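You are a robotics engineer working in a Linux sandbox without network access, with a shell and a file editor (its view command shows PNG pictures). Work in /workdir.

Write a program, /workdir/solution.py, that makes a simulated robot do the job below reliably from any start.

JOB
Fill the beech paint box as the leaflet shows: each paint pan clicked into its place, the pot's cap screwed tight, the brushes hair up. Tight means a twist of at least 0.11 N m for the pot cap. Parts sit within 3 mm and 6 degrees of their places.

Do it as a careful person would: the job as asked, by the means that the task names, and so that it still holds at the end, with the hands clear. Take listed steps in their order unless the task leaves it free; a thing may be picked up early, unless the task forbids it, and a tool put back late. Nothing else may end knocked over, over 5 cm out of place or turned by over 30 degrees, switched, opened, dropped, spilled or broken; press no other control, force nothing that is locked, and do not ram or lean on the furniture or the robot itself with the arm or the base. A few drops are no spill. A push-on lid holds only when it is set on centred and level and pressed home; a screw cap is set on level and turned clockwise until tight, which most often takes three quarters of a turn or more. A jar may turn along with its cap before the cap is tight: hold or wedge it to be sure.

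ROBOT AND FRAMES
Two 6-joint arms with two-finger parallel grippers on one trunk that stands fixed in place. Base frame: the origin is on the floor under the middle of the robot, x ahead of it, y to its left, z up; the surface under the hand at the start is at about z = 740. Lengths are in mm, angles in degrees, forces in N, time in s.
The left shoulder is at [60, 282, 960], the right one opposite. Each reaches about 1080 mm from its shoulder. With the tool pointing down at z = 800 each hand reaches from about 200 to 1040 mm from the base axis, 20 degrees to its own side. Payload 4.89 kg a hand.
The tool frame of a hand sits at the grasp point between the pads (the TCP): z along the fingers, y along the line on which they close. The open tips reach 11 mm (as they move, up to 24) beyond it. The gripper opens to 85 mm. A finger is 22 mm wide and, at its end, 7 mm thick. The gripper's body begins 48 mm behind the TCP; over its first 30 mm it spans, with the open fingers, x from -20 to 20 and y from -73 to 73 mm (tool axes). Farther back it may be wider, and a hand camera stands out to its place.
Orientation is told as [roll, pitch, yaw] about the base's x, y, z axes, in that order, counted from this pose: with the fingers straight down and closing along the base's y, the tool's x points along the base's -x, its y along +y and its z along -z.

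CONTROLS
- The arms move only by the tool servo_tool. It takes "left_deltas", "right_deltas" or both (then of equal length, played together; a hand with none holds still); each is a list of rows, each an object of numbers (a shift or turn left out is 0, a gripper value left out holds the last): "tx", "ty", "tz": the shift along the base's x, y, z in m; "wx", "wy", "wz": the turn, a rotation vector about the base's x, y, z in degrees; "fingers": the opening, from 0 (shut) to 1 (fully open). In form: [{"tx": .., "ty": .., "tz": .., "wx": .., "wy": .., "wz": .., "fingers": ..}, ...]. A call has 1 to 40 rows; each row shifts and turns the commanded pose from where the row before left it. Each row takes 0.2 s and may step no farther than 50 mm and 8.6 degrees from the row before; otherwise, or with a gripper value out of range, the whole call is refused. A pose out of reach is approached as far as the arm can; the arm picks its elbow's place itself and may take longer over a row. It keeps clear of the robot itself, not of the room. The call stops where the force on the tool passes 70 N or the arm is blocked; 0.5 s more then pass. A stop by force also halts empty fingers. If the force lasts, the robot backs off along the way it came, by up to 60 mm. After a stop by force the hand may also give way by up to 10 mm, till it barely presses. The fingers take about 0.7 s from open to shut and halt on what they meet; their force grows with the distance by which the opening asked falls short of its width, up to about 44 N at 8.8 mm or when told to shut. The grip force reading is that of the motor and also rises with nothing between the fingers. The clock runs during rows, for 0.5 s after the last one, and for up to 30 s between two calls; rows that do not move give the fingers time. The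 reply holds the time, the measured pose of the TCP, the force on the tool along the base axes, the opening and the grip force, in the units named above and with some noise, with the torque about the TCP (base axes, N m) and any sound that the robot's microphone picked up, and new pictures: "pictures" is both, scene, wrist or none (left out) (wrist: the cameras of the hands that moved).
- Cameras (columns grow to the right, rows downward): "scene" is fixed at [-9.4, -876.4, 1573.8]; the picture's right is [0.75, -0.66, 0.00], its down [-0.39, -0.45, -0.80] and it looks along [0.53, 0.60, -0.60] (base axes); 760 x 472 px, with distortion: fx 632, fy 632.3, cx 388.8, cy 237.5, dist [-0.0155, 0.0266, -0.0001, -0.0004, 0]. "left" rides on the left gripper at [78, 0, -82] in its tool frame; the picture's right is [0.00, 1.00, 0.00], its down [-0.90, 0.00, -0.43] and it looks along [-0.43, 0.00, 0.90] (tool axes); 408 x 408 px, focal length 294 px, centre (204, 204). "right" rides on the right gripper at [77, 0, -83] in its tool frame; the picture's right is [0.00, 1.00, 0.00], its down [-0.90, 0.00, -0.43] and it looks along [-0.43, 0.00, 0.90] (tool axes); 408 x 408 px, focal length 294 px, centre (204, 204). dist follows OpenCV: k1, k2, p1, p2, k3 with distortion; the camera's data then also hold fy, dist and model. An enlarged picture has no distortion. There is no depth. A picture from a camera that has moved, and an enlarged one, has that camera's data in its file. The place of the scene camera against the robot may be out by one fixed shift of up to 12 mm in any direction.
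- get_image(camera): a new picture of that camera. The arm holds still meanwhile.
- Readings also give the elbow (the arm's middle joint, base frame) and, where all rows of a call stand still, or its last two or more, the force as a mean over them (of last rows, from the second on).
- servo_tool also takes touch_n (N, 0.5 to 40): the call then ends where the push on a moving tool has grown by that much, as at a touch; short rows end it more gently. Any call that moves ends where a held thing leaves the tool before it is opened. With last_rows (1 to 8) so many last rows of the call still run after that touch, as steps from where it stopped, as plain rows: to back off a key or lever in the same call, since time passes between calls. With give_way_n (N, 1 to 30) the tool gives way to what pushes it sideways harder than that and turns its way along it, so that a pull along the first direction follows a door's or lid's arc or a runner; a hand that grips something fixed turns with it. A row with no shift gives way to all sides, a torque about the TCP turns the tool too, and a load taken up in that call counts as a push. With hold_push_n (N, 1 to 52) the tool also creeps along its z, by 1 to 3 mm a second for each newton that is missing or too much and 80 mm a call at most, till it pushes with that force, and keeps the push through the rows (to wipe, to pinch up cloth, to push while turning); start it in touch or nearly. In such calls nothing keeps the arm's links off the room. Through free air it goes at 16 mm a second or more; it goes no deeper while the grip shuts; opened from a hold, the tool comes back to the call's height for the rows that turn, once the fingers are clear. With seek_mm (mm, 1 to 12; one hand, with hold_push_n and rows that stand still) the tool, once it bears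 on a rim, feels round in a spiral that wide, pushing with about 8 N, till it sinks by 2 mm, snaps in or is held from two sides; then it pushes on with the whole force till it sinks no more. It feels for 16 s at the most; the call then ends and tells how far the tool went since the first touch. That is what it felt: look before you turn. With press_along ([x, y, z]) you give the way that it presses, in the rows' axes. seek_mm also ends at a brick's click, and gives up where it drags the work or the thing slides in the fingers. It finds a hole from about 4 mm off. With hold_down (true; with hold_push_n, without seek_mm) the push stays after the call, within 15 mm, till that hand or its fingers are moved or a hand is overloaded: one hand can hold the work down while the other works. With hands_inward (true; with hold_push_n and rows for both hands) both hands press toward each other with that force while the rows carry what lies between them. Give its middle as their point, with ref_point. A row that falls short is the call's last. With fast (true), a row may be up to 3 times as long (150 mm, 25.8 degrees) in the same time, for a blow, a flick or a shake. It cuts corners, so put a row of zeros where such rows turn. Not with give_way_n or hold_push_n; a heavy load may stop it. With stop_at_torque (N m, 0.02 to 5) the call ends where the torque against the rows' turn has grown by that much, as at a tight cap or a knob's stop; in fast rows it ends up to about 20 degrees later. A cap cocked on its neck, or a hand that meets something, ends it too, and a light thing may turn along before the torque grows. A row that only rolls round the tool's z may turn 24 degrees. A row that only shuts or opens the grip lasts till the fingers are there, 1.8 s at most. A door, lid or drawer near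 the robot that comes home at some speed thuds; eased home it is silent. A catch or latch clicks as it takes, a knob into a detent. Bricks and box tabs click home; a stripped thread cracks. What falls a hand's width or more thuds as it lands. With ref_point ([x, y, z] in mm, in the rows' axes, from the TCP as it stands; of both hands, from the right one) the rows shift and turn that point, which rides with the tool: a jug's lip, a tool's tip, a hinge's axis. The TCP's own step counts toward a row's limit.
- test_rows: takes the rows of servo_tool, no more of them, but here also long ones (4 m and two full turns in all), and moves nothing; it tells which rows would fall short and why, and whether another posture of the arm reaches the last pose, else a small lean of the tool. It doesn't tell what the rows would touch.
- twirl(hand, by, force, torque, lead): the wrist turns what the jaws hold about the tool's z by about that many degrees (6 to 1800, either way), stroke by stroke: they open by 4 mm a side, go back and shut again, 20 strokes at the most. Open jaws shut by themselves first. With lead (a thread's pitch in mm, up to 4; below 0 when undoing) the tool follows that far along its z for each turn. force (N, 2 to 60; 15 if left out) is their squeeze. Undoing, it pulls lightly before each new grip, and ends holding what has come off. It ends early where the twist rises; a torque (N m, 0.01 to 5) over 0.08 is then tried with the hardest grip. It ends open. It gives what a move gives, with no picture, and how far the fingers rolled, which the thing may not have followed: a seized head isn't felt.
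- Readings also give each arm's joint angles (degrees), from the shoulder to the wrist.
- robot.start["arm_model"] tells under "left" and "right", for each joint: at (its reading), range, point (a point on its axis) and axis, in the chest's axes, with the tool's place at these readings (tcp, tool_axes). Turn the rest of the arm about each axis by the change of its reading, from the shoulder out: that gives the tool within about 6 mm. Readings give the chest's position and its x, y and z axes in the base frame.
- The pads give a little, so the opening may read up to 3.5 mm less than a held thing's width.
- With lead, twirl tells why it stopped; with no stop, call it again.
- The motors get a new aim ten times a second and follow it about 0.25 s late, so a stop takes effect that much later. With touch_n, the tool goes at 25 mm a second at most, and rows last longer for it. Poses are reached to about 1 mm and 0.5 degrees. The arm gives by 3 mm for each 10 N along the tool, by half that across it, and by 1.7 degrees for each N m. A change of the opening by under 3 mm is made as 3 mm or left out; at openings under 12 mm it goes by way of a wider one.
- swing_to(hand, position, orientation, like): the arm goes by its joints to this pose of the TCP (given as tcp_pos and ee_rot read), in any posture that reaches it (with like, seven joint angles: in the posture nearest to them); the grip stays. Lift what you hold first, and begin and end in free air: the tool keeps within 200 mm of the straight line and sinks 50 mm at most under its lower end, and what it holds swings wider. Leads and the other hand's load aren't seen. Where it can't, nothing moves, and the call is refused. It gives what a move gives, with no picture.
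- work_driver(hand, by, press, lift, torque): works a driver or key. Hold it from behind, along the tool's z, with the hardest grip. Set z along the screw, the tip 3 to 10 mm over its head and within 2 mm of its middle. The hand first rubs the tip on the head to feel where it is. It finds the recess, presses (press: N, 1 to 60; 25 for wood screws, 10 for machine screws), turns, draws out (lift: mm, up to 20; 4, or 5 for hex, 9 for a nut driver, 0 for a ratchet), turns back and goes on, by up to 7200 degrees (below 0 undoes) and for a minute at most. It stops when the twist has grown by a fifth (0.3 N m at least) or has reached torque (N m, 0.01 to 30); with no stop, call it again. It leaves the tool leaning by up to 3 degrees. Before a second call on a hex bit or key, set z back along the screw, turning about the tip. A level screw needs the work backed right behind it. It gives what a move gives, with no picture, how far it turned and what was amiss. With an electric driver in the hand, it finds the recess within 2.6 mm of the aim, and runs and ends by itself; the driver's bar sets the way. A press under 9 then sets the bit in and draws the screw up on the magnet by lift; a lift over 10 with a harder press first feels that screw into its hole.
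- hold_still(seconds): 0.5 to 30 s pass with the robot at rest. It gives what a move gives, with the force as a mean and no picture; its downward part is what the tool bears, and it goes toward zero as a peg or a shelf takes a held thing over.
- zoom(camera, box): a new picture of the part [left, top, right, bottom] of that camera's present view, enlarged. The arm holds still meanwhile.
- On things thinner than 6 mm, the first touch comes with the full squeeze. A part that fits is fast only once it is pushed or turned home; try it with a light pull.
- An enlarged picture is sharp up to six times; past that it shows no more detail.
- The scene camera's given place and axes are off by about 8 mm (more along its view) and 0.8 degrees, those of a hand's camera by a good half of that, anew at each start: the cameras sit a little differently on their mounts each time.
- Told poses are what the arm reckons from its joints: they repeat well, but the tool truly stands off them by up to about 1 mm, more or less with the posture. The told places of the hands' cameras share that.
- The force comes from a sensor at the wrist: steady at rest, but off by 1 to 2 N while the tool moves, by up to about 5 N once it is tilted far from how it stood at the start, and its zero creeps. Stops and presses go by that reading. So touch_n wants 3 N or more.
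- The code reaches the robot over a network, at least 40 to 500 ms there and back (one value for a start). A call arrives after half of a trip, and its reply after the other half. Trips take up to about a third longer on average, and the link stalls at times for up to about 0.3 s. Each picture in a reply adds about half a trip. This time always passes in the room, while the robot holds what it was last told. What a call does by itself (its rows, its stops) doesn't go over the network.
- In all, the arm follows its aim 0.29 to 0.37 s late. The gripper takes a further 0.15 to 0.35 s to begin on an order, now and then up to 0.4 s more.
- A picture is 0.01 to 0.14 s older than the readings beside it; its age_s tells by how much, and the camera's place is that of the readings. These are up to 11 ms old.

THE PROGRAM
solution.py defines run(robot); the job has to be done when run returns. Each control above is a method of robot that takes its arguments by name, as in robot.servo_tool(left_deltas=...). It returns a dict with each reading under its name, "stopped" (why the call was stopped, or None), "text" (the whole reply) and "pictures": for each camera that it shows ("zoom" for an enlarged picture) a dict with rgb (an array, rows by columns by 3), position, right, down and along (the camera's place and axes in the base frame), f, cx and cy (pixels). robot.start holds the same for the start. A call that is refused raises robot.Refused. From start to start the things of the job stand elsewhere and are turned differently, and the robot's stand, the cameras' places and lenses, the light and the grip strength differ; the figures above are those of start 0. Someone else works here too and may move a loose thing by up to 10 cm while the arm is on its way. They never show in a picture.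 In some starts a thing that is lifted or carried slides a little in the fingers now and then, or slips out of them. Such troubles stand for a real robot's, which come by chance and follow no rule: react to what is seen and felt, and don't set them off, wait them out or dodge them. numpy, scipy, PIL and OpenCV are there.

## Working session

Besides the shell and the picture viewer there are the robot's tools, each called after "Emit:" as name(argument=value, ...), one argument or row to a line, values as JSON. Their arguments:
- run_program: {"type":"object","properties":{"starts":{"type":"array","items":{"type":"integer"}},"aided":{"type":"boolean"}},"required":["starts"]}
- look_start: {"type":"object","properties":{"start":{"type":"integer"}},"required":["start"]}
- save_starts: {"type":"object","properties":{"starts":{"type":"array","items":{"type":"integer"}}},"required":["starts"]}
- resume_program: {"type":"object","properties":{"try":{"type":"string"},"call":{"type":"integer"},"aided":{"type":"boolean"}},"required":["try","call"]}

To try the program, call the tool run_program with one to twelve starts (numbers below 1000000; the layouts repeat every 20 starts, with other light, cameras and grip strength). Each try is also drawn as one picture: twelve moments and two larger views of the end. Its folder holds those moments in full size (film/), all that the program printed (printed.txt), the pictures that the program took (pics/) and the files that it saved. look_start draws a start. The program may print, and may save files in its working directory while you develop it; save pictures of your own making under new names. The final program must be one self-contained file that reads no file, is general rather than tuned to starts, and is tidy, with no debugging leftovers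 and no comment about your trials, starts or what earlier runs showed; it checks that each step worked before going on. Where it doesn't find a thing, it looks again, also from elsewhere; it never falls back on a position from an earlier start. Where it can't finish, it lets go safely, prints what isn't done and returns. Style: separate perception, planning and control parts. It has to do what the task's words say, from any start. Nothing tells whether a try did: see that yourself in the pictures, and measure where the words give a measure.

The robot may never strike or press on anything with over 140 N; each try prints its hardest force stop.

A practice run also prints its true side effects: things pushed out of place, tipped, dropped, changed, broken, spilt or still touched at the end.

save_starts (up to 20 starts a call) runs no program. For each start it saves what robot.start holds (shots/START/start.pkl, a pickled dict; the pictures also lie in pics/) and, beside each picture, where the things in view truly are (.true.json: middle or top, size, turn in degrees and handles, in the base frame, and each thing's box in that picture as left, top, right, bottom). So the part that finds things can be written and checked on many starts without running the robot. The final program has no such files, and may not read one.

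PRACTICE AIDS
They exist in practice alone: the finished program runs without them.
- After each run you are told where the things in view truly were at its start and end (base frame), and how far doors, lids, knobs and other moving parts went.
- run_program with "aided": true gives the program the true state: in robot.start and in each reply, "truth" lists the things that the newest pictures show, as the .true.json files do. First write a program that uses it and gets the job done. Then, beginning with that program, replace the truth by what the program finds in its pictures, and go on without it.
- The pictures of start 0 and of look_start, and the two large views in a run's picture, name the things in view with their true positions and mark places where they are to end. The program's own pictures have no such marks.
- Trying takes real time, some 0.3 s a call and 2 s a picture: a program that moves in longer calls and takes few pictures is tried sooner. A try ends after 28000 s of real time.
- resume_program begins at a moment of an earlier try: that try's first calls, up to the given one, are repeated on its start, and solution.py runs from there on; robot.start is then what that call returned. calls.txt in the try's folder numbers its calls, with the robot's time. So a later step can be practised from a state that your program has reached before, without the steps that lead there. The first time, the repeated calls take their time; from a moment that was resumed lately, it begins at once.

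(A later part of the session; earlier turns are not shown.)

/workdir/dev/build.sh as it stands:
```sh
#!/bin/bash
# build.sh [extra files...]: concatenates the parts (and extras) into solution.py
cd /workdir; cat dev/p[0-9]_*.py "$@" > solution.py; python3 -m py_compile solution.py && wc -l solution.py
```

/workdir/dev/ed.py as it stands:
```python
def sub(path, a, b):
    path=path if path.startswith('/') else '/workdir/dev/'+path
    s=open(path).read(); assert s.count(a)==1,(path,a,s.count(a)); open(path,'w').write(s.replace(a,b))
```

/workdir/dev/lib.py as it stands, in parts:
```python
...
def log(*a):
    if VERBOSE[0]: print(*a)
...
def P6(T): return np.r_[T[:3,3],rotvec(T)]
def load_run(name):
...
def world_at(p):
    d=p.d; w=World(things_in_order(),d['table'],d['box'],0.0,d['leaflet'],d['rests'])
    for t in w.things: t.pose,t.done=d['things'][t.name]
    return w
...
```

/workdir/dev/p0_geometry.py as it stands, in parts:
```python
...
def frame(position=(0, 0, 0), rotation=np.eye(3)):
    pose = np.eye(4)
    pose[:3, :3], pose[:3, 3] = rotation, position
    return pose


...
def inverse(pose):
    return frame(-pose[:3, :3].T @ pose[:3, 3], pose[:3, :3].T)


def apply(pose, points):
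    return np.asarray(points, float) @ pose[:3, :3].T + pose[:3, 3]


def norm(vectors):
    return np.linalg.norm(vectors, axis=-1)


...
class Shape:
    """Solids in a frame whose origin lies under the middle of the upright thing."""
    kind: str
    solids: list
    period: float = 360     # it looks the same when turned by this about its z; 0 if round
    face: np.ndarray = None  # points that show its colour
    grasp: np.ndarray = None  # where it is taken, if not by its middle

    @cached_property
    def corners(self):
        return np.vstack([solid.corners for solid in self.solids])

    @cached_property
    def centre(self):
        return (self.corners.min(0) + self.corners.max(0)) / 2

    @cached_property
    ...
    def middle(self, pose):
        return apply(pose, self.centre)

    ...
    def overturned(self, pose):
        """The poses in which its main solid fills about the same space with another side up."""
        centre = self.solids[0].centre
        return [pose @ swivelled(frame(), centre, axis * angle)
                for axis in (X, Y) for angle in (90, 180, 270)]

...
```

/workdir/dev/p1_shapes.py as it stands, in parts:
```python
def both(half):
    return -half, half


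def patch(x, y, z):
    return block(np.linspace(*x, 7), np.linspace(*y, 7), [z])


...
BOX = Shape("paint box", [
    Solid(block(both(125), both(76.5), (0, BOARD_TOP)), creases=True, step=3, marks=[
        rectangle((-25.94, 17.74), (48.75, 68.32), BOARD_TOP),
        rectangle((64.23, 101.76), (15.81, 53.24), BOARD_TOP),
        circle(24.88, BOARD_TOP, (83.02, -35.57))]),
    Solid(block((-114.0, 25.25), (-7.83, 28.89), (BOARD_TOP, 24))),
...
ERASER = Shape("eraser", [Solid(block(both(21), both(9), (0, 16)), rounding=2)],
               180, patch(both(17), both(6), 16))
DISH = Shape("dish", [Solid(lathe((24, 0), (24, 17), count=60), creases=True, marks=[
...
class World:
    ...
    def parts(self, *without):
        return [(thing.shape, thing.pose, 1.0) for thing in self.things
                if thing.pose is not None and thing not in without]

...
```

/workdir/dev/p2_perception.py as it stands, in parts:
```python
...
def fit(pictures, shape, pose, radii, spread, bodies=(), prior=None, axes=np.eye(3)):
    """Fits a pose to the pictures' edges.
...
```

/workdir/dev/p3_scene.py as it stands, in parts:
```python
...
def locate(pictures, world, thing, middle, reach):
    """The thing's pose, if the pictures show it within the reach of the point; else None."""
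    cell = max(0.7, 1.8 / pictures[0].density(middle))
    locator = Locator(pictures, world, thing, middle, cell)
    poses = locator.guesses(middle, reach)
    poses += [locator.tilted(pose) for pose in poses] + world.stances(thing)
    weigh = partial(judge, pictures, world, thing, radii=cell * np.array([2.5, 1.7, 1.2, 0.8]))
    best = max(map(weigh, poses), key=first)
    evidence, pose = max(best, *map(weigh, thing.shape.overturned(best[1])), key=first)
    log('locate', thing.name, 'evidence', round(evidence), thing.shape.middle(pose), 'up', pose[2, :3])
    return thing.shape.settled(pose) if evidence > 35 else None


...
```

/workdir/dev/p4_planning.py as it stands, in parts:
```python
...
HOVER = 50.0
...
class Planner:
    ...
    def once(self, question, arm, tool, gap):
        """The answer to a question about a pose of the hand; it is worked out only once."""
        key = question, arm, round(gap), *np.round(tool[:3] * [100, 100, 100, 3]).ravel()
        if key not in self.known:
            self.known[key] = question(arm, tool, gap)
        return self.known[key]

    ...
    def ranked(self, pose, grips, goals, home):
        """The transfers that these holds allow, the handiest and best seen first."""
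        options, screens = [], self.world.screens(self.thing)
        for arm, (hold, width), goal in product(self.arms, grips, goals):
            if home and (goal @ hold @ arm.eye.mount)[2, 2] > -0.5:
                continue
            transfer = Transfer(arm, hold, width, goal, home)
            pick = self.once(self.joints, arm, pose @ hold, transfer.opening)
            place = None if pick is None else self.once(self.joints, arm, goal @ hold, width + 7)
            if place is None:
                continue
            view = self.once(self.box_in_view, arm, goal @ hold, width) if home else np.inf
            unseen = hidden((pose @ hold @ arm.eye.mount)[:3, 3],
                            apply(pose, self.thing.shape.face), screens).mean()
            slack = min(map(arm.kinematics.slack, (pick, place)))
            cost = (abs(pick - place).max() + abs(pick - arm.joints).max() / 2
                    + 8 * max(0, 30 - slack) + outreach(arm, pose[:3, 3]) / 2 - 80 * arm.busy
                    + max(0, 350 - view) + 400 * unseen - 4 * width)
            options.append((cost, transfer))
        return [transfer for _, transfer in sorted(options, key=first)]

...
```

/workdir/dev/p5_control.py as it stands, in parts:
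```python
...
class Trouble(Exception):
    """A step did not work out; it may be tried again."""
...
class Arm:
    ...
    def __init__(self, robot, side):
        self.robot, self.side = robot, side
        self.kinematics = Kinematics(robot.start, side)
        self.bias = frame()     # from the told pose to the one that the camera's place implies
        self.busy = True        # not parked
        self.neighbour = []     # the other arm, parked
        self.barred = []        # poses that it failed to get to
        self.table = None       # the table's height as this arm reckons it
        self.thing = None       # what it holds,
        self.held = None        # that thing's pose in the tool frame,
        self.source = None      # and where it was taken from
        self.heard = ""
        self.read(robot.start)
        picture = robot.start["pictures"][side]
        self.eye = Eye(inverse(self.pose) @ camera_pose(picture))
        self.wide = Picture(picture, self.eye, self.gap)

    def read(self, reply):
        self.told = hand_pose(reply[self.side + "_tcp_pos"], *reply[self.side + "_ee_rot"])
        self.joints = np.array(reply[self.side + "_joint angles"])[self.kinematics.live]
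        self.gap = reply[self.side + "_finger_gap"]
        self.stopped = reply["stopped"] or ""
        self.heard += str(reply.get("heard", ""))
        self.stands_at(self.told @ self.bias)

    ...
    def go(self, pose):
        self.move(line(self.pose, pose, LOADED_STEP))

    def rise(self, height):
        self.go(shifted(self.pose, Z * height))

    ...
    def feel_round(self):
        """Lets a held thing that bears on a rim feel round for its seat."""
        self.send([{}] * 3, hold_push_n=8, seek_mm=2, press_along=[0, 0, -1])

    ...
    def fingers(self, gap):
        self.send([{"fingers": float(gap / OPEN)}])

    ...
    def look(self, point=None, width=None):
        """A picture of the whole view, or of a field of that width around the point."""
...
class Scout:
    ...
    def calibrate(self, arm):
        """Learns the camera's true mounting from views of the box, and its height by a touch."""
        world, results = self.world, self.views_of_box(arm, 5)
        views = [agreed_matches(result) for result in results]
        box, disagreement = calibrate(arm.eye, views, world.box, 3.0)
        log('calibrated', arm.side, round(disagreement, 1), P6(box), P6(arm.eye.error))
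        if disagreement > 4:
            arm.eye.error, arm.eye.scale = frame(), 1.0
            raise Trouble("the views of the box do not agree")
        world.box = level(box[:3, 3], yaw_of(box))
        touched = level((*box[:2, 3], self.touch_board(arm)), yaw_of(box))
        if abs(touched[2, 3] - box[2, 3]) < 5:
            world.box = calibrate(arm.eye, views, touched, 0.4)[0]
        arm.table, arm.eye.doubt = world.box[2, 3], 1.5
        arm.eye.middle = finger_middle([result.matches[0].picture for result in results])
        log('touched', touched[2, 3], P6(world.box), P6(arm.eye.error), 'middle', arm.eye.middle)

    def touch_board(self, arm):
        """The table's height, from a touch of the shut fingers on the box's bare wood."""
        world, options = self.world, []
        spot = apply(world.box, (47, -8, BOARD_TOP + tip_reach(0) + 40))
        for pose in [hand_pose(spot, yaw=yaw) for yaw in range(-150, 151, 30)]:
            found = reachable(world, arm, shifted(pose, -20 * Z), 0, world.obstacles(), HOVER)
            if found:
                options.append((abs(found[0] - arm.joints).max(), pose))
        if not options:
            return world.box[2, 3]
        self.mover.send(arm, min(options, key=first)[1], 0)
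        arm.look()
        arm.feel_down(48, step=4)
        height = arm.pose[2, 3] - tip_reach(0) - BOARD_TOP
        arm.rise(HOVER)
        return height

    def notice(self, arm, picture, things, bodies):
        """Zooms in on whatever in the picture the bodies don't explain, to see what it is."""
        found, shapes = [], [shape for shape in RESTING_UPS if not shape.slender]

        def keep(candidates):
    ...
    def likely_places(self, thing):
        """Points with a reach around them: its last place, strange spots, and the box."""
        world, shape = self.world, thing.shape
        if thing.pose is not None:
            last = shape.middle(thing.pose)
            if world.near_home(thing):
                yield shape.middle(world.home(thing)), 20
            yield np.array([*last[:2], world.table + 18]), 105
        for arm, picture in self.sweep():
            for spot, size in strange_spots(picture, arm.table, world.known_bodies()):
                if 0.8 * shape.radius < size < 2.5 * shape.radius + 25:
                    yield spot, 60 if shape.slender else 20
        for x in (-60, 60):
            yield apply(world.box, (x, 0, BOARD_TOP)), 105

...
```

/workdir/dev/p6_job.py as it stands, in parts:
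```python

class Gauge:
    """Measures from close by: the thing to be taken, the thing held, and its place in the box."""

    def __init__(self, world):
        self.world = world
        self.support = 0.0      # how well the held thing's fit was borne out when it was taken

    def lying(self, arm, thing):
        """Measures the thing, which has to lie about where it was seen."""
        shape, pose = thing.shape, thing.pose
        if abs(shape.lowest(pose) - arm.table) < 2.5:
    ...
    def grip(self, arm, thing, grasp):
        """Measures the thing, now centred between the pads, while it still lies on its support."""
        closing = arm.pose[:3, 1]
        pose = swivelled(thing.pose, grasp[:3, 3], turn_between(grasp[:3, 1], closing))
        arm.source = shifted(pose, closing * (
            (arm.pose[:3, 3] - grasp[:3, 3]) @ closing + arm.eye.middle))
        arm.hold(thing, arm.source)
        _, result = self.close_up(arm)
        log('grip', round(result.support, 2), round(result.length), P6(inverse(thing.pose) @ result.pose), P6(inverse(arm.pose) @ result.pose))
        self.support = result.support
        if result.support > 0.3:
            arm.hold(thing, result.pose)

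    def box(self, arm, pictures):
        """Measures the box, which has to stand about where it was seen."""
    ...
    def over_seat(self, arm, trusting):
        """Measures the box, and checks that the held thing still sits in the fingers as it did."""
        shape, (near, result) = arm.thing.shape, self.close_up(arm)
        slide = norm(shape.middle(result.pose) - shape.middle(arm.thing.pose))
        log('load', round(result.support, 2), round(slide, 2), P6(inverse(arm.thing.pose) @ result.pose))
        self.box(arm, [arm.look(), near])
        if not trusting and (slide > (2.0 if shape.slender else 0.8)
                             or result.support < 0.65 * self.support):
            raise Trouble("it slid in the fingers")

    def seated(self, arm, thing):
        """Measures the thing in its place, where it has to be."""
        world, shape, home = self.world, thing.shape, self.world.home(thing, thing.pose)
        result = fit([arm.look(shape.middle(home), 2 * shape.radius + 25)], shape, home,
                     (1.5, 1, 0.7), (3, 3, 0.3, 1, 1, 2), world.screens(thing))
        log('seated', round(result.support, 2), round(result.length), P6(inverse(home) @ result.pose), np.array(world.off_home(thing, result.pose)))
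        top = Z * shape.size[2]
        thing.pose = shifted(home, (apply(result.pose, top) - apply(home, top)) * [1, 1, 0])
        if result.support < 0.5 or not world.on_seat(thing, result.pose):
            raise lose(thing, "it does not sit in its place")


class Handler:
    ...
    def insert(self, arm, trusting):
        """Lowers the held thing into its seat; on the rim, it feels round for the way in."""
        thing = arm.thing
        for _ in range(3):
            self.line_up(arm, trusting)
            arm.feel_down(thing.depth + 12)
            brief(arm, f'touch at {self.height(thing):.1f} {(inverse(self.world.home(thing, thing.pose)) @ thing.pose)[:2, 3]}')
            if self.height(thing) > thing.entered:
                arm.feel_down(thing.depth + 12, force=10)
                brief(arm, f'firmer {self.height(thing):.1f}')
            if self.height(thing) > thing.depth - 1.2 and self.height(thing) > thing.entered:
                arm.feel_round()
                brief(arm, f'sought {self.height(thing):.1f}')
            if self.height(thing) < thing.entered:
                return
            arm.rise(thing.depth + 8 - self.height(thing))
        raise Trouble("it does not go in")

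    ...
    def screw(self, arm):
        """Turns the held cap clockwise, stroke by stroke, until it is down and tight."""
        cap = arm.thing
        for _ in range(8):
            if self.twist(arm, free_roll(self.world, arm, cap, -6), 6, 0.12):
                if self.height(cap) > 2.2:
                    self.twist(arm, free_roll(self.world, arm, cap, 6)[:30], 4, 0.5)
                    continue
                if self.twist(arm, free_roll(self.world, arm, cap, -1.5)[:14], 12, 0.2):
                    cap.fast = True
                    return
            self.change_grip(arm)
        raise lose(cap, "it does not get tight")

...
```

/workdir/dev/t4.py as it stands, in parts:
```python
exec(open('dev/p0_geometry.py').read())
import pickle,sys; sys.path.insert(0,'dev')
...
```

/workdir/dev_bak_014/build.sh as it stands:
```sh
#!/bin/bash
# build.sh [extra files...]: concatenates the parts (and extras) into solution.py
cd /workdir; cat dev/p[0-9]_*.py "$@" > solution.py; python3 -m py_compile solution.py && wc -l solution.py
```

View /workdir/viz/m.png

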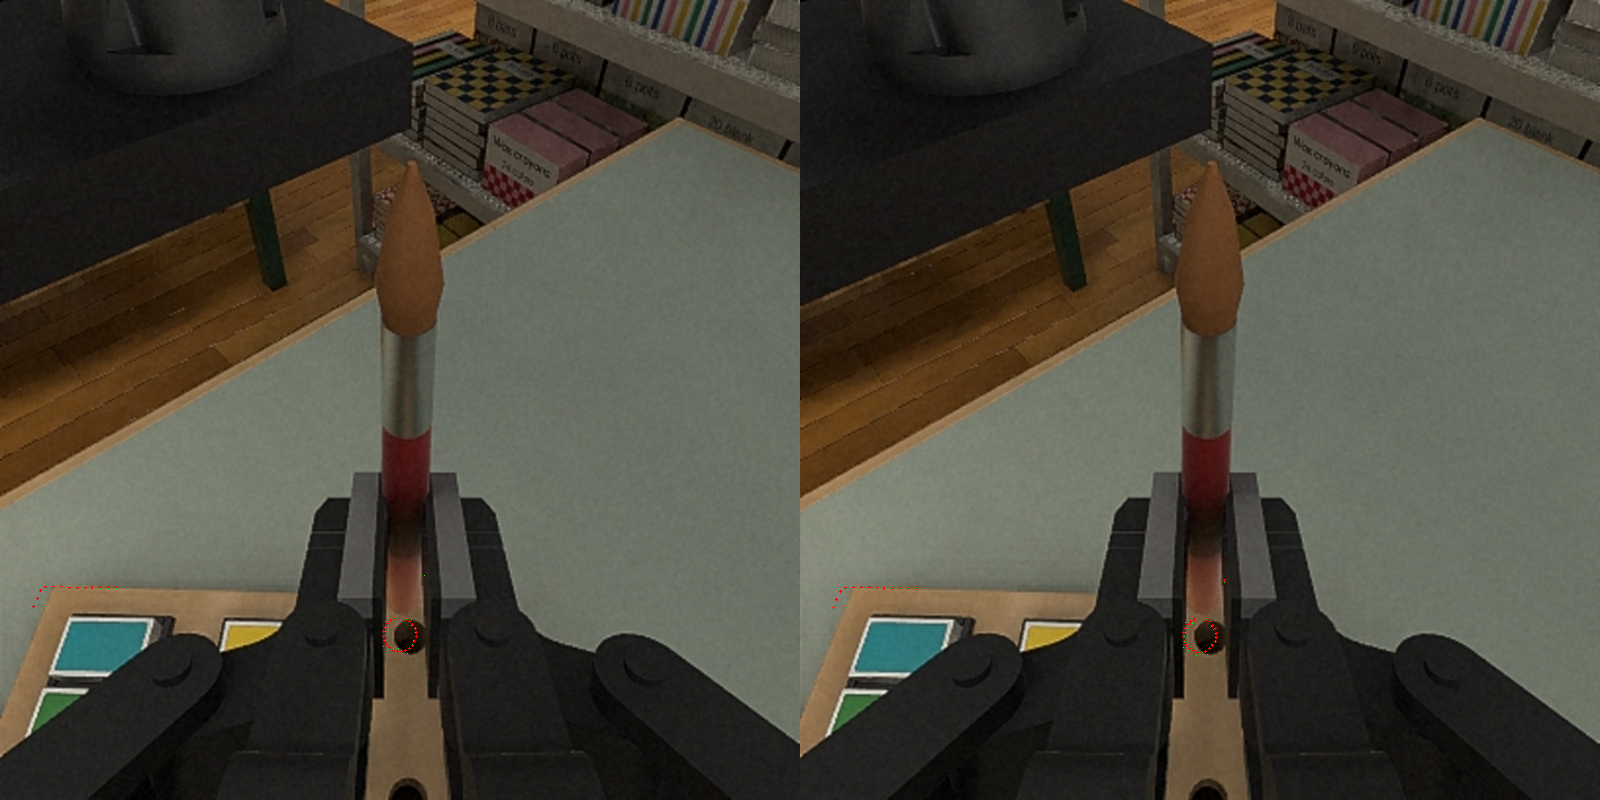

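```bash
cd /workdir; cat > dev/e.py <<'E'
exec(open('dev/ed.py').read())
# eraser twins
sub('p3_scene.py','''    evidence, pose = max(best, *map(weigh, thing.shape.overturned(best[1])), key=first)
''','''    twins = [] if thing.shape is ERASER else thing.shape.overturned(best[1])
    evidence, pose = max([best, *map(weigh, twins)], key=first)
''')
# spare
sub('p0_geometry.py','''    grasp: np.ndarray = None  # where it is taken, if not by its middle
''','''    grasp: np.ndarray = None  # where it is taken, if not by its middle
    spare: float = 7.0      # how much wider than it the fingers open to let it go
''')
sub('p1_shapes.py','''               180, patch(both(17), both(6), 16))''','''               180, patch(both(17), both(6), 16), spare=4.0)''')
sub('p4_planning.py','''            place = None if pick is None else self.once(self.joints, arm, goal @ hold, width + 7)
''','''            place = None if pick is None else self.once(
                self.joints, arm, goal @ hold, width + self.thing.shape.spare)
''')
sub('p5_control.py','''        self.thing = None
        self.fingers(self.gap + 9)
        self.go(self.pose @ frame(-Z * HOVER))
''','''        spare, self.thing = self.thing.shape.spare if self.thing else 7, None
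        self.fingers(self.gap + 2 + spare)
        self.go(self.pose @ frame(-Z * HOVER))
''')
# slide against the first fit
sub('p6_job.py','''        self.support = 0.0      # how well the held thing's fit was borne out when it was taken
''','''        self.middle = None      # where the held thing seemed to be in the hand when it was taken,
        self.support = 0.0      # and how well that was borne out
''')
sub('p6_job.py','''        self.support = result.support
''','''        self.middle = thing.shape.middle(inverse(arm.pose) @ result.pose)
        self.support = result.support
''')
sub('p6_job.py','''        slide = norm(shape.middle(result.pose) - shape.middle(arm.thing.pose))
''','''        slide = norm(shape.middle(result.pose) - apply(arm.pose, self.middle))
''')
sub('p6_job.py','result.support < 0.65 * self.support','result.support < 0.5 * self.support')
# box doubt after seeking and screwing
sub('p6_job.py','''        world, shape, home = self.world, thing.shape, self.world.home(thing, thing.pose)
        result = fit(''','''        world, shape = self.world, thing.shape
        if world.box_doubt:
            self.box(arm, [arm.look()])
        home = world.home(thing, thing.pose)
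        result = fit(''')
sub('p6_job.py','''                arm.feel_round()
''','''                self.world.box_doubt = NUDGE
                arm.feel_round()
''')
sub('p6_job.py','''        cap = arm.thing
        for _ in range(8):''','''        cap, self.world.box_doubt = arm.thing, NUDGE
        for _ in range(8):''')
sub('p6_job.py','''

class Gauge:''','''

NUDGE = 5.0     # how far the box may slide when a thing is worked into it


class Gauge:''')
# touch check
sub('p5_control.py','''        if abs(touched[2, 3] - box[2, 3]) < 5:''','''        if abs(touched[2, 3] - box[2, 3]) < 4:''')
sub('p5_control.py','''        arm.rise(HOVER)
        return height
''','''        arm.rise(HOVER)
        seen = fit([arm.look()], BOX, world.box, (3, 2, 1), (3, 3, 3, 0.5, 0.5, 1), world.parts())
        log('after touch', round(seen.support, 2), round(seen.length), P6(inverse(world.box) @ seen.pose))
        if seen.support < 0.6:
            raise Trouble("the box has been moved")
        return height
''')
E
python3 dev/e.py; cat > dev/t64.py <<'E'
exec(open('/workdir/dev/lib.py').read())
for f in sorted(glob.glob('/workdir/runs/02[12]*/log.txt')):
    run=f.split('/')[-2]; ns=[int(m) for m in re.findall(r' p(\d+)\] touched',open(f).read())]
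    if not ns: continue
    D,P=load_run(run)
    for n in ns:
        p=P[n-1]; w=world_at(p); r=fit([p],BOX,w.box,(3,2,1),(3,3,3,.5,.5,1),w.parts()); print(run,n,round(r.support,2),round(r.length),P6(inverse(w.box)@r.pose))
E
OMP_NUM_THREADS=1 python3 dev/t64.py; grep -h -E "calibrated|touched" runs/02[12]*/log.txt | cut -c1-150
```

```text
021_start4 24 0.99 862 [-0.28  -0.196  0.45   0.248 -0.036  0.021]
021_start4 40 0.99 904 [-0.064  0.444  0.422  0.409 -0.051 -0.044]
021_start5 24 0.99 845 [-0.312  0.172  0.12   0.25   0.007  0.053]
021_start5 40 0.99 923 [-0.015  0.354  0.104 -0.093  0.249  0.033]
021_start6 24 0.97 864 [-0.325 -0.097 -0.081  0.12  -0.06  -0.012]
021_start6 40 0.99 947 [ 0.318 -0.007 -0.203 -0.064  0.09   0.004]
022_start11 24 0.24 867 [ 0.368 -1.602  1.766 -0.075  0.071  0.445]
022_start11 66 0.99 682 [-0.265  0.226  0.46   0.098  0.3   -0.008]
022_start16 24 0.98 931 [-0.075  0.271  0.327  0.284  0.021  0.006]
022_start16 40 0.99 875 [-0.388  0.092  0.108 -0.033  0.367  0.029]
022_start18 24 0.99 844 [-0.208  0.289  0.139  0.274 -0.068  0.024]
022_start18 40 0.99 738 [-0.501  0.1    0.501  0.111  0.293  0.045]
022_start19 24 0.99 855 [0.264 0.052 0.2   0.306 0.008 0.002]
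022_start19 40 0.94 845 [ 0.366  0.2   -0.355  0.24  -0.24  -0.065]
022_start7 24 0.98 929 [-0.169 -0.04   0.203  0.056  0.042 -0.016]
022_start7 40 0.99 721 [ 0.04   0.645 -0.558 -0.036 -0.233  0.038]
022_start8 24 0.99 937 [ 0.2   -0.668 -0.508  0.266 -0.281  0.008]
022_start8 40 0.99 814 [-0.547  0.425  0.126  0.074  0.114 -0.029]
022_start9 24 0.99 879 [ 0.222  0.415  0.509 -0.117  0.182 -0.009]
022_start9 40 0.81 942 [-0.3    0.774 -0.757  0.217 -0.164 -0.004]
[55s p23] calibrated right 1.4 [459.09  15.34 739.47   0.23  -0.1  -16.61] [ 3.81 -3.88 10.53  0.36  0.03  0.36]
[65s p24] touched 740.7039674370092 [459.1   15.23 740.4    0.22  -0.1  -16.61] [ 3.79 -3.89  9.54  0.37  0.03  0.37] middle -0.5933519176051683
[92s p39] calibrated left 0.8 [458.06  14.74 740.57  -0.05  -0.13 -16.4 ] [ 0.7   1.13  7.49 -0.07 -0.8  -0.11]
[101s p40] touched 740.3393595919664 [458.06  14.75 740.39  -0.05  -0.13 -16.4 ] [ 0.72  1.13  7.66 -0.08 -0.8  -0.11] middle -0.41549054398498814
[44s p23] calibrated right 0.5 [516.57 -25.04 739.62   0.07   0.   -64.15] [ 0.64  0.37  6.62 -0.35 -0.31  0.46]
[52s p24] touched 740.0258867465906 [516.52 -25.06 739.9    0.07  -0.   -64.15] [ 0.67  0.38  6.31 -0.34 -0.31  0.45] middle -0.826080057066517
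[75s p39] calibrated left 0.7 [516.58 -25.15 740.37   0.04  -0.02 -64.12] [ 1.76 -2.99 -1.21 -0.19  0.34 -0.16]
[83s p40] touched 739.654851561291 [516.58 -25.21 739.9    0.04  -0.02 -64.13] [ 1.8  -2.98 -0.73 -0.2   0.34 -0.16] middle -0.6431352505068667
[46s p23] calibrated right 0.7 [429.98  56.88 739.41  -0.02   0.14 179.44] [ 0.8   0.36  5.18 -0.06  0.16 -0.2 ]
[54s p24] touched 740.0927651111272 [429.99  56.82 739.92  -0.02   0.14 179.44] [ 0.79  0.34  4.65 -0.06  0.16 -0.2 ] middle 0.29852357730329204
[76s p39] calibrated left 0.8 [429.85  56.67 740.78  -0.1    0.15 179.55] [-0.6   0.98 -0.9   0.43 -0.3  -0.44]
[84s p40] touched 739.7359565059431 [429.88  56.66 739.94  -0.1    0.15 179.55] [-0.4   1.03 -0.08  0.43 -0.3  -0.44] middle -0.03827492872621728
[53s p23] calibrated right 0.4 [603.93 132.09 739.53   0.13   0.03 -84.55] [ 1.61 -1.42  8.37 -0.33  0.4   0.18]
[62s p24] touched 743.8954872299115 [603.01 131.69 742.92   0.14   0.03 -84.56] [ 1.26 -1.28  4.63 -0.33  0.4   0.19] middle -0.27779893957136736
[145s p65] calibrated left 0.7 [651.84 127.25 740.4    0.03  -0.06 -83.81] [ 2.2   1.97 -4.47  0.07 -0.04  0.08]
[155s p66] touched 740.1993128536764 [651.84 127.24 740.28   0.03  -0.06 -83.81] [ 2.21  1.96 -4.35  0.07 -0.04  0.08] middle -0.02505936044364876
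[60s p23] calibrated right 0.3 [623.63 149.48 739.21   0.02  -0.01 -94.13] [-1.04 -3.05  0.75  0.1  -0.18  0.07]
[70s p24] touched 739.9590757897996 [623.48 149.41 739.78   0.03  -0.01 -94.14] [-1.1  -3.03  0.12  0.1  -0.18  0.07] middle 0.1554195412678851
[99s p39] calibrated left 0.8 [623.81 149.7  740.18  -0.11  -0.09 -93.98] [-3.99  1.7  -9.02 -0.39  0.2   0.08]
[110s p40] touched 739.7613761333547 [623.83 149.69 739.9   -0.11  -0.09 -93.98] [-3.97  1.71 -8.75 -0.39  0.2   0.08] middle 0.6807288690376809
[64s p23] calibrated right 0.5 [636.82  29.41 739.15   0.06  -0.07 -90.21] [ 2.06  4.98  3.56  0.49 -0.22 -0.09]
[75s p24] touched 739.6258566003365 [636.77  29.39 739.49   0.06  -0.07 -90.2 ] [ 2.07  4.99  3.18  0.49 -0.22 -0.09] middle -0.5713297651480784
[107s p39] calibrated left 0.6 [636.81  29.6  740.15  -0.09  -0.12 -89.91] [-5.33 -3.71 -4.42  0.04  0.08 -0.03]
[118s p40] touched 739.4414336107496 [636.92  29.53 739.64  -0.09  -0.12 -89.91] [-5.24 -3.69 -3.89  0.04  0.08 -0.03] middle -0.07817356320878532
[60s p23] calibrated right 0.6 [516.84 159.54 739.57   0.1   -0.01 -40.91] [-1.2  -0.14  6.36 -0.27  0.07  0.02]
[69s p24] touched 739.4115619580201 [516.85 159.55 739.45   0.1   -0.01 -40.91] [-1.22 -0.14  6.48 -0.27  0.07  0.02] middle -0.2459376251726301
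[95s p39] calibrated left 0.9 [517.16 159.74 740.63   0.08  -0.08 -40.77] [-5.84 -0.91 -0.3  -0.04 -0.55  0.22]
[105s p40] touched 739.6341395027638 [517.25 159.71 739.89   0.08  -0.08 -40.77] [-5.95 -0.77  0.43 -0.04 -0.55  0.23] middle 0.10376649884164703
[54s p23] calibrated right 0.4 [464.06  69.89 739.21   0.07  -0.04  -4.82] [-0.18  6.38 -3.4   0.08 -0.16  0.26]
[64s p24] touched 739.6279247553217 [464.06  69.85 739.52   0.07  -0.04  -4.82] [-0.19  6.37 -3.71  0.08 -0.16  0.26] middle -0.13196713839685795
[90s p39] calibrated left 0.5 [463.36  69.82 740.57   0.12  -0.07  -5.01] [-3.52  0.58 -4.31 -0.26 -0.72 -0.35]
[99s p40] touched 740.0001364673249 [463.37  69.8  740.14   0.12  -0.07  -5.01] [-3.47  0.6  -3.85 -0.26 -0.72 -0.35] middle -0.19665412871288598
[57s p23] calibrated right 2.9 [487.66 -84.47 738.15  -0.07  -0.26 -91.11] [-4.7   0.52 -5.2  -0.36  0.1  -0.14]
[66s p24] touched 740.2123514134477 [487.54 -84.44 739.7   -0.07  -0.26 -91.11] [-4.87  0.28 -6.89 -0.36  0.1  -0.14] middle -1.0778083404692118
[95s p39] calibrated left 0.7 [486.64 -84.98 740.36  -0.02  -0.15 -91.  ] [-0.12  0.08 -2.23 -0.05  0.01 -0.21]
[104s p40] touched 740.4295842033118 [486.63 -84.97 740.41  -0.03  -0.15 -91.  ] [-0.12  0.08 -2.29 -0.05  0.01 -0.21] middle -0.5178095645191592
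[46s p23] calibrated right 0.4 [667.27 106.37 739.38   0.01  -0.1  -17.62] [-0.49 -3.07  8.58  0.07 -0.01  0.16]
[55s p24] touched 739.6436950696551 [667.22 106.34 739.58   0.01  -0.1  -17.62] [-0.51 -3.06  8.38  0.07 -0.01  0.15] middle 0.10244168578584409
[78s p39] calibrated left 0.7 [667.53 106.59 740.57   0.06  -0.11 -17.76] [-0.5   1.44 -3.74  0.01 -0.23 -0.47]
[86s p40] touched 739.3613208275315 [667.58 106.55 739.78   0.06  -0.11 -17.76] [-0.45  1.45 -2.94  0.   -0.23 -0.47] middle 0.15617571331810634
```

```bash
cd /workdir; time OMP_NUM_THREADS=1 python3 dev/t60.py "range(0,10)" "(20,5)" 2>&1 | tail -25; dev/build.sh dev/debug.py
```

```text
0 -110 101; 1 -71 -89; 2 -29 -162; 3 -63 -90; 4 -154 -16; 5 -116 -64; 6 -193 179; 7 -152 -5; 8 -180 -91; 9 -37 -18; 10 -30 -93; 11 -61 -84; 12 -231 -7; 13 -78 -78; 14 -100 -92; 15 -74 -90; 16 -102 -94; 17 -252 -82; 18 -93 -90; 19 -199 -41; 
0 gap 20 shift 90 yaw 101 []
1 gap 20 shift 51 yaw -89 []
1 gap 5 shift 66 yaw -89 []
2 gap 20 shift 9 yaw -162 []
2 gap 5 shift 24 yaw -162 []
3 gap 20 shift 43 yaw -90 []
3 gap 5 shift 58 yaw -90 []
5 gap 20 shift 96 yaw -64 []
9 gap 20 shift 17 yaw -18 []
9 gap 5 shift 32 yaw -18 []
2555 solution.py
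real	0m39.637s
user	0m39.016s
sys	0m0.203s
```

```bash
cd /workdir; grep "plan eraser" runs/01[4-9]*/log.txt runs/02*/log.txt | cut -c1-150 | awk '!s[$1]++'; grep -h -A3 "plan eraser" runs/01[4-9]*/log.txt runs/02*/log.txt | grep gripped | sed 's/.*gap/gap/' | cut -c1-16 | tr '\n' ' '; cat dev/t11.py
```

```text
runs/014_start0/log.txt:[738s p197] plan eraser left True [  0.     0.    30.76 180.    -0.     0.  ] 18 [626.47  -8.83 762.94]
runs/014_start1/log.txt:[616s p193] plan eraser right True [  0.     0.    30.76   0.   180.     0.  ] 18 [742.26 -54.73 763.05]
runs/014_start2/log.txt:[550s p167] plan eraser left True [  0.     0.    30.76 180.    -0.     0.  ] 18 [605.59   2.64 762.91]
runs/014_start3/log.txt:[755s p243] plan eraser left True [  0.     0.    30.76 180.    -0.     0.  ] 18 [646.29  33.26 762.51]
runs/014_start3/log.txt:[806s p256] plan eraser left False [  0.    17.64  25.64 100.84 100.84 -41.77] 42 [ 440.   -120.    747.09]
runs/014_start3/log.txt:[833s p258] plan eraser left True [  0.     0.    30.76 180.    -0.     0.  ] 18 [646.9   33.19 762.09]
runs/014_start3/log.txt:[837s p259] plan eraser left True [  0.     0.    30.76 180.    -0.     0.  ] 18 [646.9   33.19 762.09]
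runs/014_start3/log.txt:[890s p274] plan eraser left False [  0.    17.64  25.64 100.84 100.84 -41.77] 42 [ 440.   -120.    747.09]
runs/014_start3/log.txt:[913s p276] plan eraser left True [  0.     0.    30.76   0.   180.     0.  ] 18 [646.59  33.25 762.09]
runs/014_start3/log.txt:[980s p297] plan eraser left False [  0.     0.    24.35 127.28 127.28   0.  ] 42 [ 440.   -120.    747.09]
runs/014_start3/log.txt:[1002s p299] plan eraser left True [  0.     0.    30.76 180.    -0.     0.  ] 18 [646.75  33.9  762.09]
runs/014_start3/log.txt:[1095s p333] plan eraser right True [  0.     0.    30.76 180.    -0.     0.  ] 18 [646.99  33.26 762.09]
runs/015_start0/log.txt:[756s p202] plan eraser right True [  0.     0.    30.76 180.    -0.     0.  ] 18 [626.42  -7.98 762.54]
runs/015_start3/log.txt:[505s p183] plan eraser left True [  0.     0.    30.76 180.    -0.     0.  ] 18 [646.11  34.36 762.62]
runs/016_start10/log.txt:[567s p210] plan eraser right True [  0.     0.    30.76 180.    -0.     0.  ] 18 [747.13 -20.   762.98]
runs/016_start12/log.txt:[534s p178] plan eraser right True [  0.     0.    30.76   0.   180.     0.  ] 18 [447.89  68.22 763.6 ]
runs/016_start13/log.txt:[505s p172] plan eraser right True [  0.     0.    30.76   0.   180.     0.  ] 18 [729.19 -54.8  763.15]
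runs/016_start14/log.txt:[1099s p306] plan eraser left True [  0.     0.    30.76 180.    -0.     0.  ] 18 [773.52  15.63 763.92]
runs/016_start15/log.txt:[601s p197] plan eraser right True [  0.     0.    30.76   0.   180.     0.  ] 18 [796.6  -67.86 763.2 ]
runs/021_start4/log.txt:[1284s p284] plan eraser right True [  0.     0.    30.76 180.    -0.     0.  ] 18 [469.96  72.28 763.99]
runs/021_start4/log.txt:[1335s p295] plan eraser right False [  -0.     -0.     45.9  -166.99  -67.18   -0.  ] 0 [ 465.97 -199.19  747.98]
runs/021_start4/log.txt:[1387s p302] plan eraser right False [  0.     0.    45.9  179.29 -15.97   0.  ] 0 [ 465.62 -207.65  748.5 ]
runs/021_start4/log.txt:[1439s p309] plan eraser right False [  -0.     -0.     45.9  -168.98   62.02   -0.  ] 0 [ 465.05 -207.22  748.33]
runs/021_start4/log.txt:[1486s p316] plan eraser right False [ -0.    -0.    45.9   97.08 151.58   0.  ] 0 [ 463.91 -206.28  748.58]
runs/021_start4/log.txt:[1533s p323] plan eraser right False [ -0.    -0.    45.9  -38.56 175.82   0.  ] 0 [ 463.8  -206.58  748.3 ]
runs/021_start4/log.txt:[1576s p330] plan eraser right False [ -0.    -0.    45.9  -38.61 175.81   0.  ] 0 [ 463.89 -206.33  747.43]
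runs/021_start4/log.txt:[1620s p337] plan eraser right False [ -0.    -0.    45.9  -38.67 175.8    0.  ] 0 [ 463.88 -206.16  747.61]
runs/021_start4/log.txt:[1666s p344] plan eraser right False [ -0.    -0.    45.9    7.63 179.84   0.  ] 0 [ 464.55 -203.68  747.62]
runs/021_start4/log.txt:[1714s p351] plan eraser right False [  0.     0.    24.35 127.28 127.28   0.  ] 42 [650.  -60.  748.4]
runs/021_start4/log.txt:[1741s p353] plan eraser right True [  0.     0.    30.76   0.   180.     0.  ] 18 [470.95  72.33 763.4 ]
runs/021_start5/log.txt:[945s p263] plan eraser left True [  0.     0.    30.76 180.    -0.     0.  ] 18 [567.27   3.78 762.95]
runs/021_start5/log.txt:[982s p274] plan eraser left True [  0.     0.    30.76   0.   180.     0.  ] 18 [567.34   4.35 762.9 ]
runs/021_start6/log.txt:[988s p290] plan eraser right True [  0.     0.    30.76   0.   180.     0.  ] 18 [492.41 -13.87 763.04]
runs/021_start6/log.txt:[1016s p298] plan eraser right False [  0.     0.    24.35 127.28 127.28   0.  ] 42 [470.   210.   747.93]
runs/021_start6/log.txt:[1038s p300] plan eraser left True [  0.     0.    30.76 180.    -0.     0.  ] 18 [492.47 -14.45 762.93]
runs/022_start11/log.txt:[535s p195] plan eraser right False [   0.01    0.     45.91   39.09 -175.69    0.  ] 0 [ 852.95 -127.58  748.2 ]
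runs/022_start11/log.txt:[587s p202] plan eraser right False [ -0.     0.    45.9  159.53  83.36  -0.  ] 0 [ 859.45 -127.85  748.79]
runs/022_start11/log.txt:[637s p209] plan eraser right False [  18.96    0.    -13.79   68.88   -0.   -166.3 ] 18 [470.  150.  762.6]
runs/022_start11/log.txt:[665s p211] plan eraser right False [  16.06    0.      8.    127.28    0.   -127.28] 18 [470.  150.  762.6]
runs/022_start11/log.txt:[693s p213] plan eraser right False [  16.06    0.      8.    127.28    0.   -127.28] 18 [470.  150.  762.6]
runs/022_start11/log.txt:[719s p215] plan eraser right False [  16.06    0.      8.    127.28    0.   -127.28] 18 [470.  150.  762.6]
runs/022_start11/log.txt:[746s p217] plan eraser right False [  16.06    0.      8.    127.28    0.   -127.28] 18 [470.  150.  762.6]
runs/022_start11/log.txt:[773s p219] plan eraser right False [  16.06    0.      8.    127.28    0.   -127.28] 18 [470.  150.  762.6]
runs/022_start11/log.txt:[800s p221] plan eraser right False [  16.06    0.      8.    127.28    0.   -127.28] 18 [470.  150.  762.6]
runs/022_start11/log.txt:[826s p223] plan eraser right False [  16.06    0.      8.    127.28    0.   -127.28] 18 [470.  150.  762.6]
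runs/022_start11/log.txt:[853s p225] plan eraser right False [  16.06    0.      8.    127.28    0.   -127.28] 18 [470.  150.  762.6]
runs/022_start11/log.txt:[878s p227] plan eraser right False [  16.06    0.      8.    127.28    0.   -127.28] 18 [470.  150.  762.6]
runs/022_start11/log.txt:[902s p229] plan eraser right False [  16.06    0.      8.    127.28    0.   -127.28] 18 [470.  150.  762.6]
runs/022_start11/log.txt:[926s p231] plan eraser right False [  16.06    0.      8.    127.28    0.   -127.28] 18 [470.  150.  762.6]
runs/022_start11/log.txt:[951s p233] plan eraser right False [  16.06    0.      8.    127.28    0.   -127.28] 18 [470.  150.  762.6]
runs/022_start11/log.txt:[977s p235] plan eraser right False [  16.06    0.      8.    127.28    0.   -127.28] 18 [470.  150.  762.6]
runs/022_start11/log.txt:[2528s p591] plan eraser left False [ 16.11   0.     8.    69.28 -69.28 -69.28] 16 [470.  150.  762.6]
runs/022_start11/log.txt:[2558s p593] plan eraser left False [ 16.11   0.     8.    69.28 -69.28 -69.28] 16 [470.  150.  762.6]
runs/022_start11/log.txt:[2584s p595] plan eraser left False [ 16.11   0.     8.    69.28 -69.28 -69.28] 16 [470.  150.  762.6]
runs/022_start11/log.txt:[2610s p597] plan eraser left False [ 16.11   0.     8.    69.28 -69.28 -69.28] 16 [470.  150.  762.6]
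runs/022_start11/log.txt:[2636s p599] plan eraser left False [ 16.11   0.     8.    69.28 -69.28 -69.28] 16 [470.  150.  762.6]
runs/022_start11/log.txt:[2663s p601] plan eraser left False [ 16.11   0.     8.    69.28 -69.28 -69.28] 16 [470.  150.  762.6]
runs/022_start11/log.txt:[2689s p603] plan eraser left False [ 16.11   0.     8.    69.28 -69.28 -69.28] 16 [470.  150.  762.6]
runs/022_start11/log.txt:[2714s p605] plan eraser left False [ 16.11   0.     8.    69.28 -69.28 -69.28] 16 [470.  150.  762.6]
runs/022_start11/log.txt:[2739s p607] plan eraser left False [ 16.11   0.     8.    69.28 -69.28 -69.28] 16 [470.  150.  762.6]
runs/022_start11/log.txt:[2766s p609] plan eraser left False [ 16.11   0.     8.    69.28 -69.28 -69.28] 16 [470.  150.  762.6]
runs/022_start11/log.txt:[2792s p611] plan eraser left False [ 16.11   0.     8.    69.28 -69.28 -69.28] 16 [470.  150.  762.6]
runs/022_start11/log.txt:[2819s p613] plan eraser left False [ 16.11   0.     8.    69.28 -69.28 -69.28] 16 [470.  150.  762.6]
runs/022_start11/log.txt:[2845s p615] plan eraser left False [ 16.11   0.     8.    69.28 -69.28 -69.28] 16 [470.  150.  762.6]
runs/022_start11/log.txt:[2871s p617] plan eraser left False [ 16.11   0.     8.    69.28 -69.28 -69.28] 16 [470.  150.  762.6]
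runs/022_start11/log.txt:[2897s p619] plan eraser left False [ 16.11   0.     8.    69.28 -69.28 -69.28] 16 [470.  150.  762.6]
runs/022_start11/log.txt:[2924s p621] plan eraser left False [ 16.11   0.     8.    69.28 -69.28 -69.28] 16 [470.  150.  762.6]
runs/022_start11/log.txt:[3010s p647] plan eraser left False [ 16.11   0.     8.    69.28 -69.28 -69.28] 16 [500.  120.  762.6]
runs/022_start11/log.txt:[3048s p649] plan eraser left False [ 16.11   0.     8.    69.28 -69.28 -69.28] 16 [500.   90.  762.6]
runs/022_start11/log.txt:[3074s p651] plan eraser left False [ 16.11   0.     8.    69.28 -69.28 -69.28] 16 [500.   60.  762.6]
runs/022_start11/log.txt:[3100s p653] plan eraser left False [ 16.11   0.     8.    69.28 -69.28 -69.28] 16 [500.   60.  762.6]
runs/022_start11/log.txt:[3125s p655] plan eraser left False [ 16.11   0.     8.    69.28 -69.28 -69.28] 16 [500.   60.  762.6]
runs/022_start11/log.txt:[3150s p657] plan eraser left False [ 16.11   0.     8.    69.28 -69.28 -69.28] 16 [500.   60.  762.6]
runs/022_start11/log.txt:[3176s p659] plan eraser left False [ 16.11   0.     8.    69.28 -69.28 -69.28] 16 [500.   60.  762.6]
runs/022_start11/log.txt:[3202s p661] plan eraser left False [ 16.11   0.     8.    69.28 -69.28 -69.28] 16 [500.   60.  762.6]
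runs/022_start11/log.txt:[3227s p663] plan eraser left False [ 16.11   0.     8.    69.28 -69.28 -69.28] 16 [500.   60.  762.6]
runs/022_start11/log.txt:[3253s p665] plan eraser left False [ 16.11   0.     8.    69.28 -69.28 -69.28] 16 [500.   60.  762.6]
runs/022_start11/log.txt:[3278s p667] plan eraser left False [ 16.11   0.     8.    69.28 -69.28 -69.28] 16 [500.   60.  762.6]
runs/022_start11/log.txt:[3302s p669] plan eraser left False [ 16.11   0.     8.    69.28 -69.28 -69.28] 16 [500.   60.  762.6]
runs/022_start11/log.txt:[3328s p671] plan eraser left False [ 16.11   0.     8.    69.28 -69.28 -69.28] 16 [500.   60.  762.6]
runs/022_start11/log.txt:[3354s p673] plan eraser left False [ 16.11   0.     8.    69.28 -69.28 -69.28] 16 [500.   60.  762.6]
runs/022_start11/log.txt:[3379s p675] plan eraser left False [ 16.11   0.     8.    69.28 -69.28 -69.28] 16 [500.   60.  762.6]
runs/022_start11/log.txt:[3405s p677] plan eraser left False [ 16.11   0.     8.    69.28 -69.28 -69.28] 16 [500.   60.  762.6]
runs/022_start16/log.txt:[567s p183] plan eraser right True [  0.     0.    30.76 180.    -0.     0.  ] 18 [683.22 148.49 763.23]
runs/022_start18/log.txt:[701s p201] plan eraser right False [   0.      0.     24.35  127.28 -127.28    0.  ] 42 [470.    -0.   747.56]
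runs/022_start18/log.txt:[732s p203] plan eraser right True [  0.     0.    30.76   0.   180.     0.  ] 18 [696.31  32.73 763.17]
runs/022_start18/log.txt:[763s p210] plan eraser right True [  0.     0.    30.76   0.   180.     0.  ] 18 [695.82  32.44 762.56]
runs/022_start19/log.txt:[571s p191] plan eraser left True [  0.     0.    30.76   0.   180.     0.  ] 18 [550.99 207.47 763.52]
runs/022_start7/log.txt:[504s p173] plan eraser right True [  0.     0.    30.76   0.   180.     0.  ] 18 [464.38 128.6  763.45]
runs/022_start8/log.txt:[585s p183] plan eraser right True [  0.     0.    30.76 180.    -0.     0.  ] 18 [545.18 -82.12 763.56]
runs/022_start9/log.txt:[536s p188] plan eraser left True [  0.     0.    30.76 180.    -0.     0.  ] 18 [683.69 163.43 763.39]
gap 16.3 43.5 |  gap 16.7 28.3 |  gap 16.3 36.8 |  gap 16.4 33.8 |  gap 38.4 32.4 |  gap 14.4 33.8 |  gap 38.4 34.0 |  gap 16.4 33.7 |  gap 38.4 33.8 |  gap 16.4 33.5 |  gap 16.4 33.5 |  gap 16.3 43.9 |  gap 16.4 33.2 |  gap 16.3 41.2 |  gap 16.4 35.3 |  gap 16.5 35.6 |  gap 16.6 39.6 |  gap 16.4 39.5 |  gap 16.5 36.1 |  gap 38.4 35.8 |  gap 16.5 35.1 |  gap 16.3 39.2 |  gap 16.3 38.5 |  gap 16.4 44.1 |  gap 38.5 44.0 |  gap 16.4 43.8 |  gap 16.4 32.7 |  gap 16.4 32.4 |  gap 16.4 32.8 |  gap 16.4 32.1 |  gap 16.4 32.3 |  gap 16.4 33.0 |  gap 16.4 32.6 |  gap 16.4 33.0 |  gap 16.4 32.4 |  gap 16.4 32.4 |  gap 16.4 32.6 |  gap 16.4 33.0 |  gap 16.4 32.1 |  gap 16.4 32.9 |  gap 14.9 32.8 |  gap 14.9 32.5 |  gap 14.9 32.6 |  gap 14.9 32.5 |  gap 14.9 32.4 |  gap 14.9 32.8 |  gap 14.9 32.6 |  gap 14.9 32.8 |  gap 14.9 32.7 |  gap 14.9 33.2 |  gap 14.9 32.9 |  gap 14.9 32.9 |  gap 14.9 32.5 |  gap 14.9 33.0 |  gap 14.9 32.8 |  gap 14.9 32.7 |  gap 14.9 33.0 |  gap 14.9 32.8 |  gap 14.9 33.4 |  gap 14.9 32.9 |  gap 14.9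 32.9 |  gap 14.9 32.6 |  gap 14.9 32.5 |  gap 14.9 32.6 |  gap 14.9 33.0 |  gap 14.9 32.8 |  gap 14.9 32.9 |  gap 14.9 32.4 |  gap 14.9 33.0 |  gap 14.9 33.1 |  gap 14.9 32.5 |  gap 14.9 32.6 |  gap 16.5 41.1 |  gap 38.4 32.5 |  gap 16.3 32.6 |  gap 16.3 32.5 |  gap 16.4 37.7 |  gap 16.5 31.8 |  gap 16.5 39.7 |  gap 16.5 39.7 |  exec(open('dev/lib.py').read())
class A:
    def __init__(s,st,side):
        s.side=side; s.kinematics=Kinematics(st,side); s.joints=s.kinematics.solve(parking_pose(side)); s.busy=False; s.eye=Eye(told_mount(st,side)); s.pose=parking_pose(side); s.barred=[]; s.wide=Picture(st['pictures'][side],s.eye,85)
LF={0:(892.,-30.,-1.),1:(832.,-178.,-1.),2:(756.,-30.,2.),3:(732.,26.,-2.5),4:(752.,-18.,-1.),5:(756.,-34.,0.5),6:(748.,138.,0.5),7:(748.,110.,2.),8:(748.,-178.,0.5),9:(848.,90.,0.5),10:(824.,86.,-8.5),11:(752,170,.5),12:(808.,74.,0.5),13:(852.,-98.,0.5),14:(896.,42.,0.5),15:(892.,-62.,2.),16:(812.,146.,0.5),17:(752.,-46.,0.5),18:(808.,18.,-1.),19:(860.,86.,0.5)}
def mk(s,flip=0):
    st=load_start(s); tr=truths(s); arms=[A(st,'left'),A(st,'right')]
    for a,b in (arms,arms[::-1]): a.neighbour=parked_bodies(b); a.eye.doubt=1.5
    w=World(things_in_order()); b=tr['beech paint box']; w.box=level([*b['centre'][:2],740],b['yaw']); w.leaflet=level([*LF[s][:2],740],LF[s][2])
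    for t in w.things:
        n={'eraser':'block eraser','dish':'mixing dish','pot':'square water pot','cap':'pot cap'}.get(t.name,t.name.replace(' pan',' paint pan').replace(' brush',' paintbrush'))
        if n not in tr: continue
        d=tr[n]
        if 'brush' in n:
            yaw=(d['yaw']+90)%180-90-90+180*flip
            t.pose=t.shape.settled(t.shape.resting(-X,[*d['centre'][:2],751.5],yaw))
            w.brush_rests[n]=level([*t.pose[:2,3],740],yaw)
        else: t.pose=level([*d['centre'][:2],740],d['yaw'])
    return w,arms
def solve(w,arms,t):
    out=[]
    for k in range(5):
        t0=time.time(); m=Planner(w,arms,t).carry(); t1=time.time()
        if m is None: out.append(f'{t.name}:NONE t{t1-t0:.1f}'); break
        a=m.arm; p0=shifted(t.pose@m.hold,Z*HOVER); p1=shifted(m.goal@m.hold,Z*HOVER)
        pa=plan_path(w,a.kinematics,a.pose,a.joints,p0,m.opening,w.obstacles())
        out.append(f"{t.name.split()[0]}:{a.side[0]}{'' if m.home else '*'} w{m.width:.0f} l{angle_between(p0[:3,2],-Z):.0f}/{angle_between(p1[:3,2],-Z):.0f} v{Planner(w,arms,t).box_in_view(a,m.goal@m.hold,m.width):.0f} p{pa and len(pa)} t{t1-t0:.1f}")
        for o in arms:
            o.busy=o is a; o.pose=shifted(p1,Z*30) if o is a else parking_pose(o.side); o.joints=o.kinematics.solve(o.pose)
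        t.pose=m.goal
        if m.home: t.done=True; break
    return out
if __name__=='__main__':
  for s in eval(sys.argv[1]):
    for flip in (0,1):
        w,arms=mk(s,flip); out=[]
        for t in w.things:
            if t.base and t.base.pose is None: t.base.pose=w.home(t.base)
            if t.pose is None or (flip and not t.shape.slender): t.pose=w.home(t); t.done=True; continue
            o=solve(w,arms,t)
            if t.shape.slender or len(o)>1 or ' l0/0' not in o[0] or re.search(r' v[12]?\d\d ',o[0]): out+=o
        print(s,flip,' | '.join(out))
```

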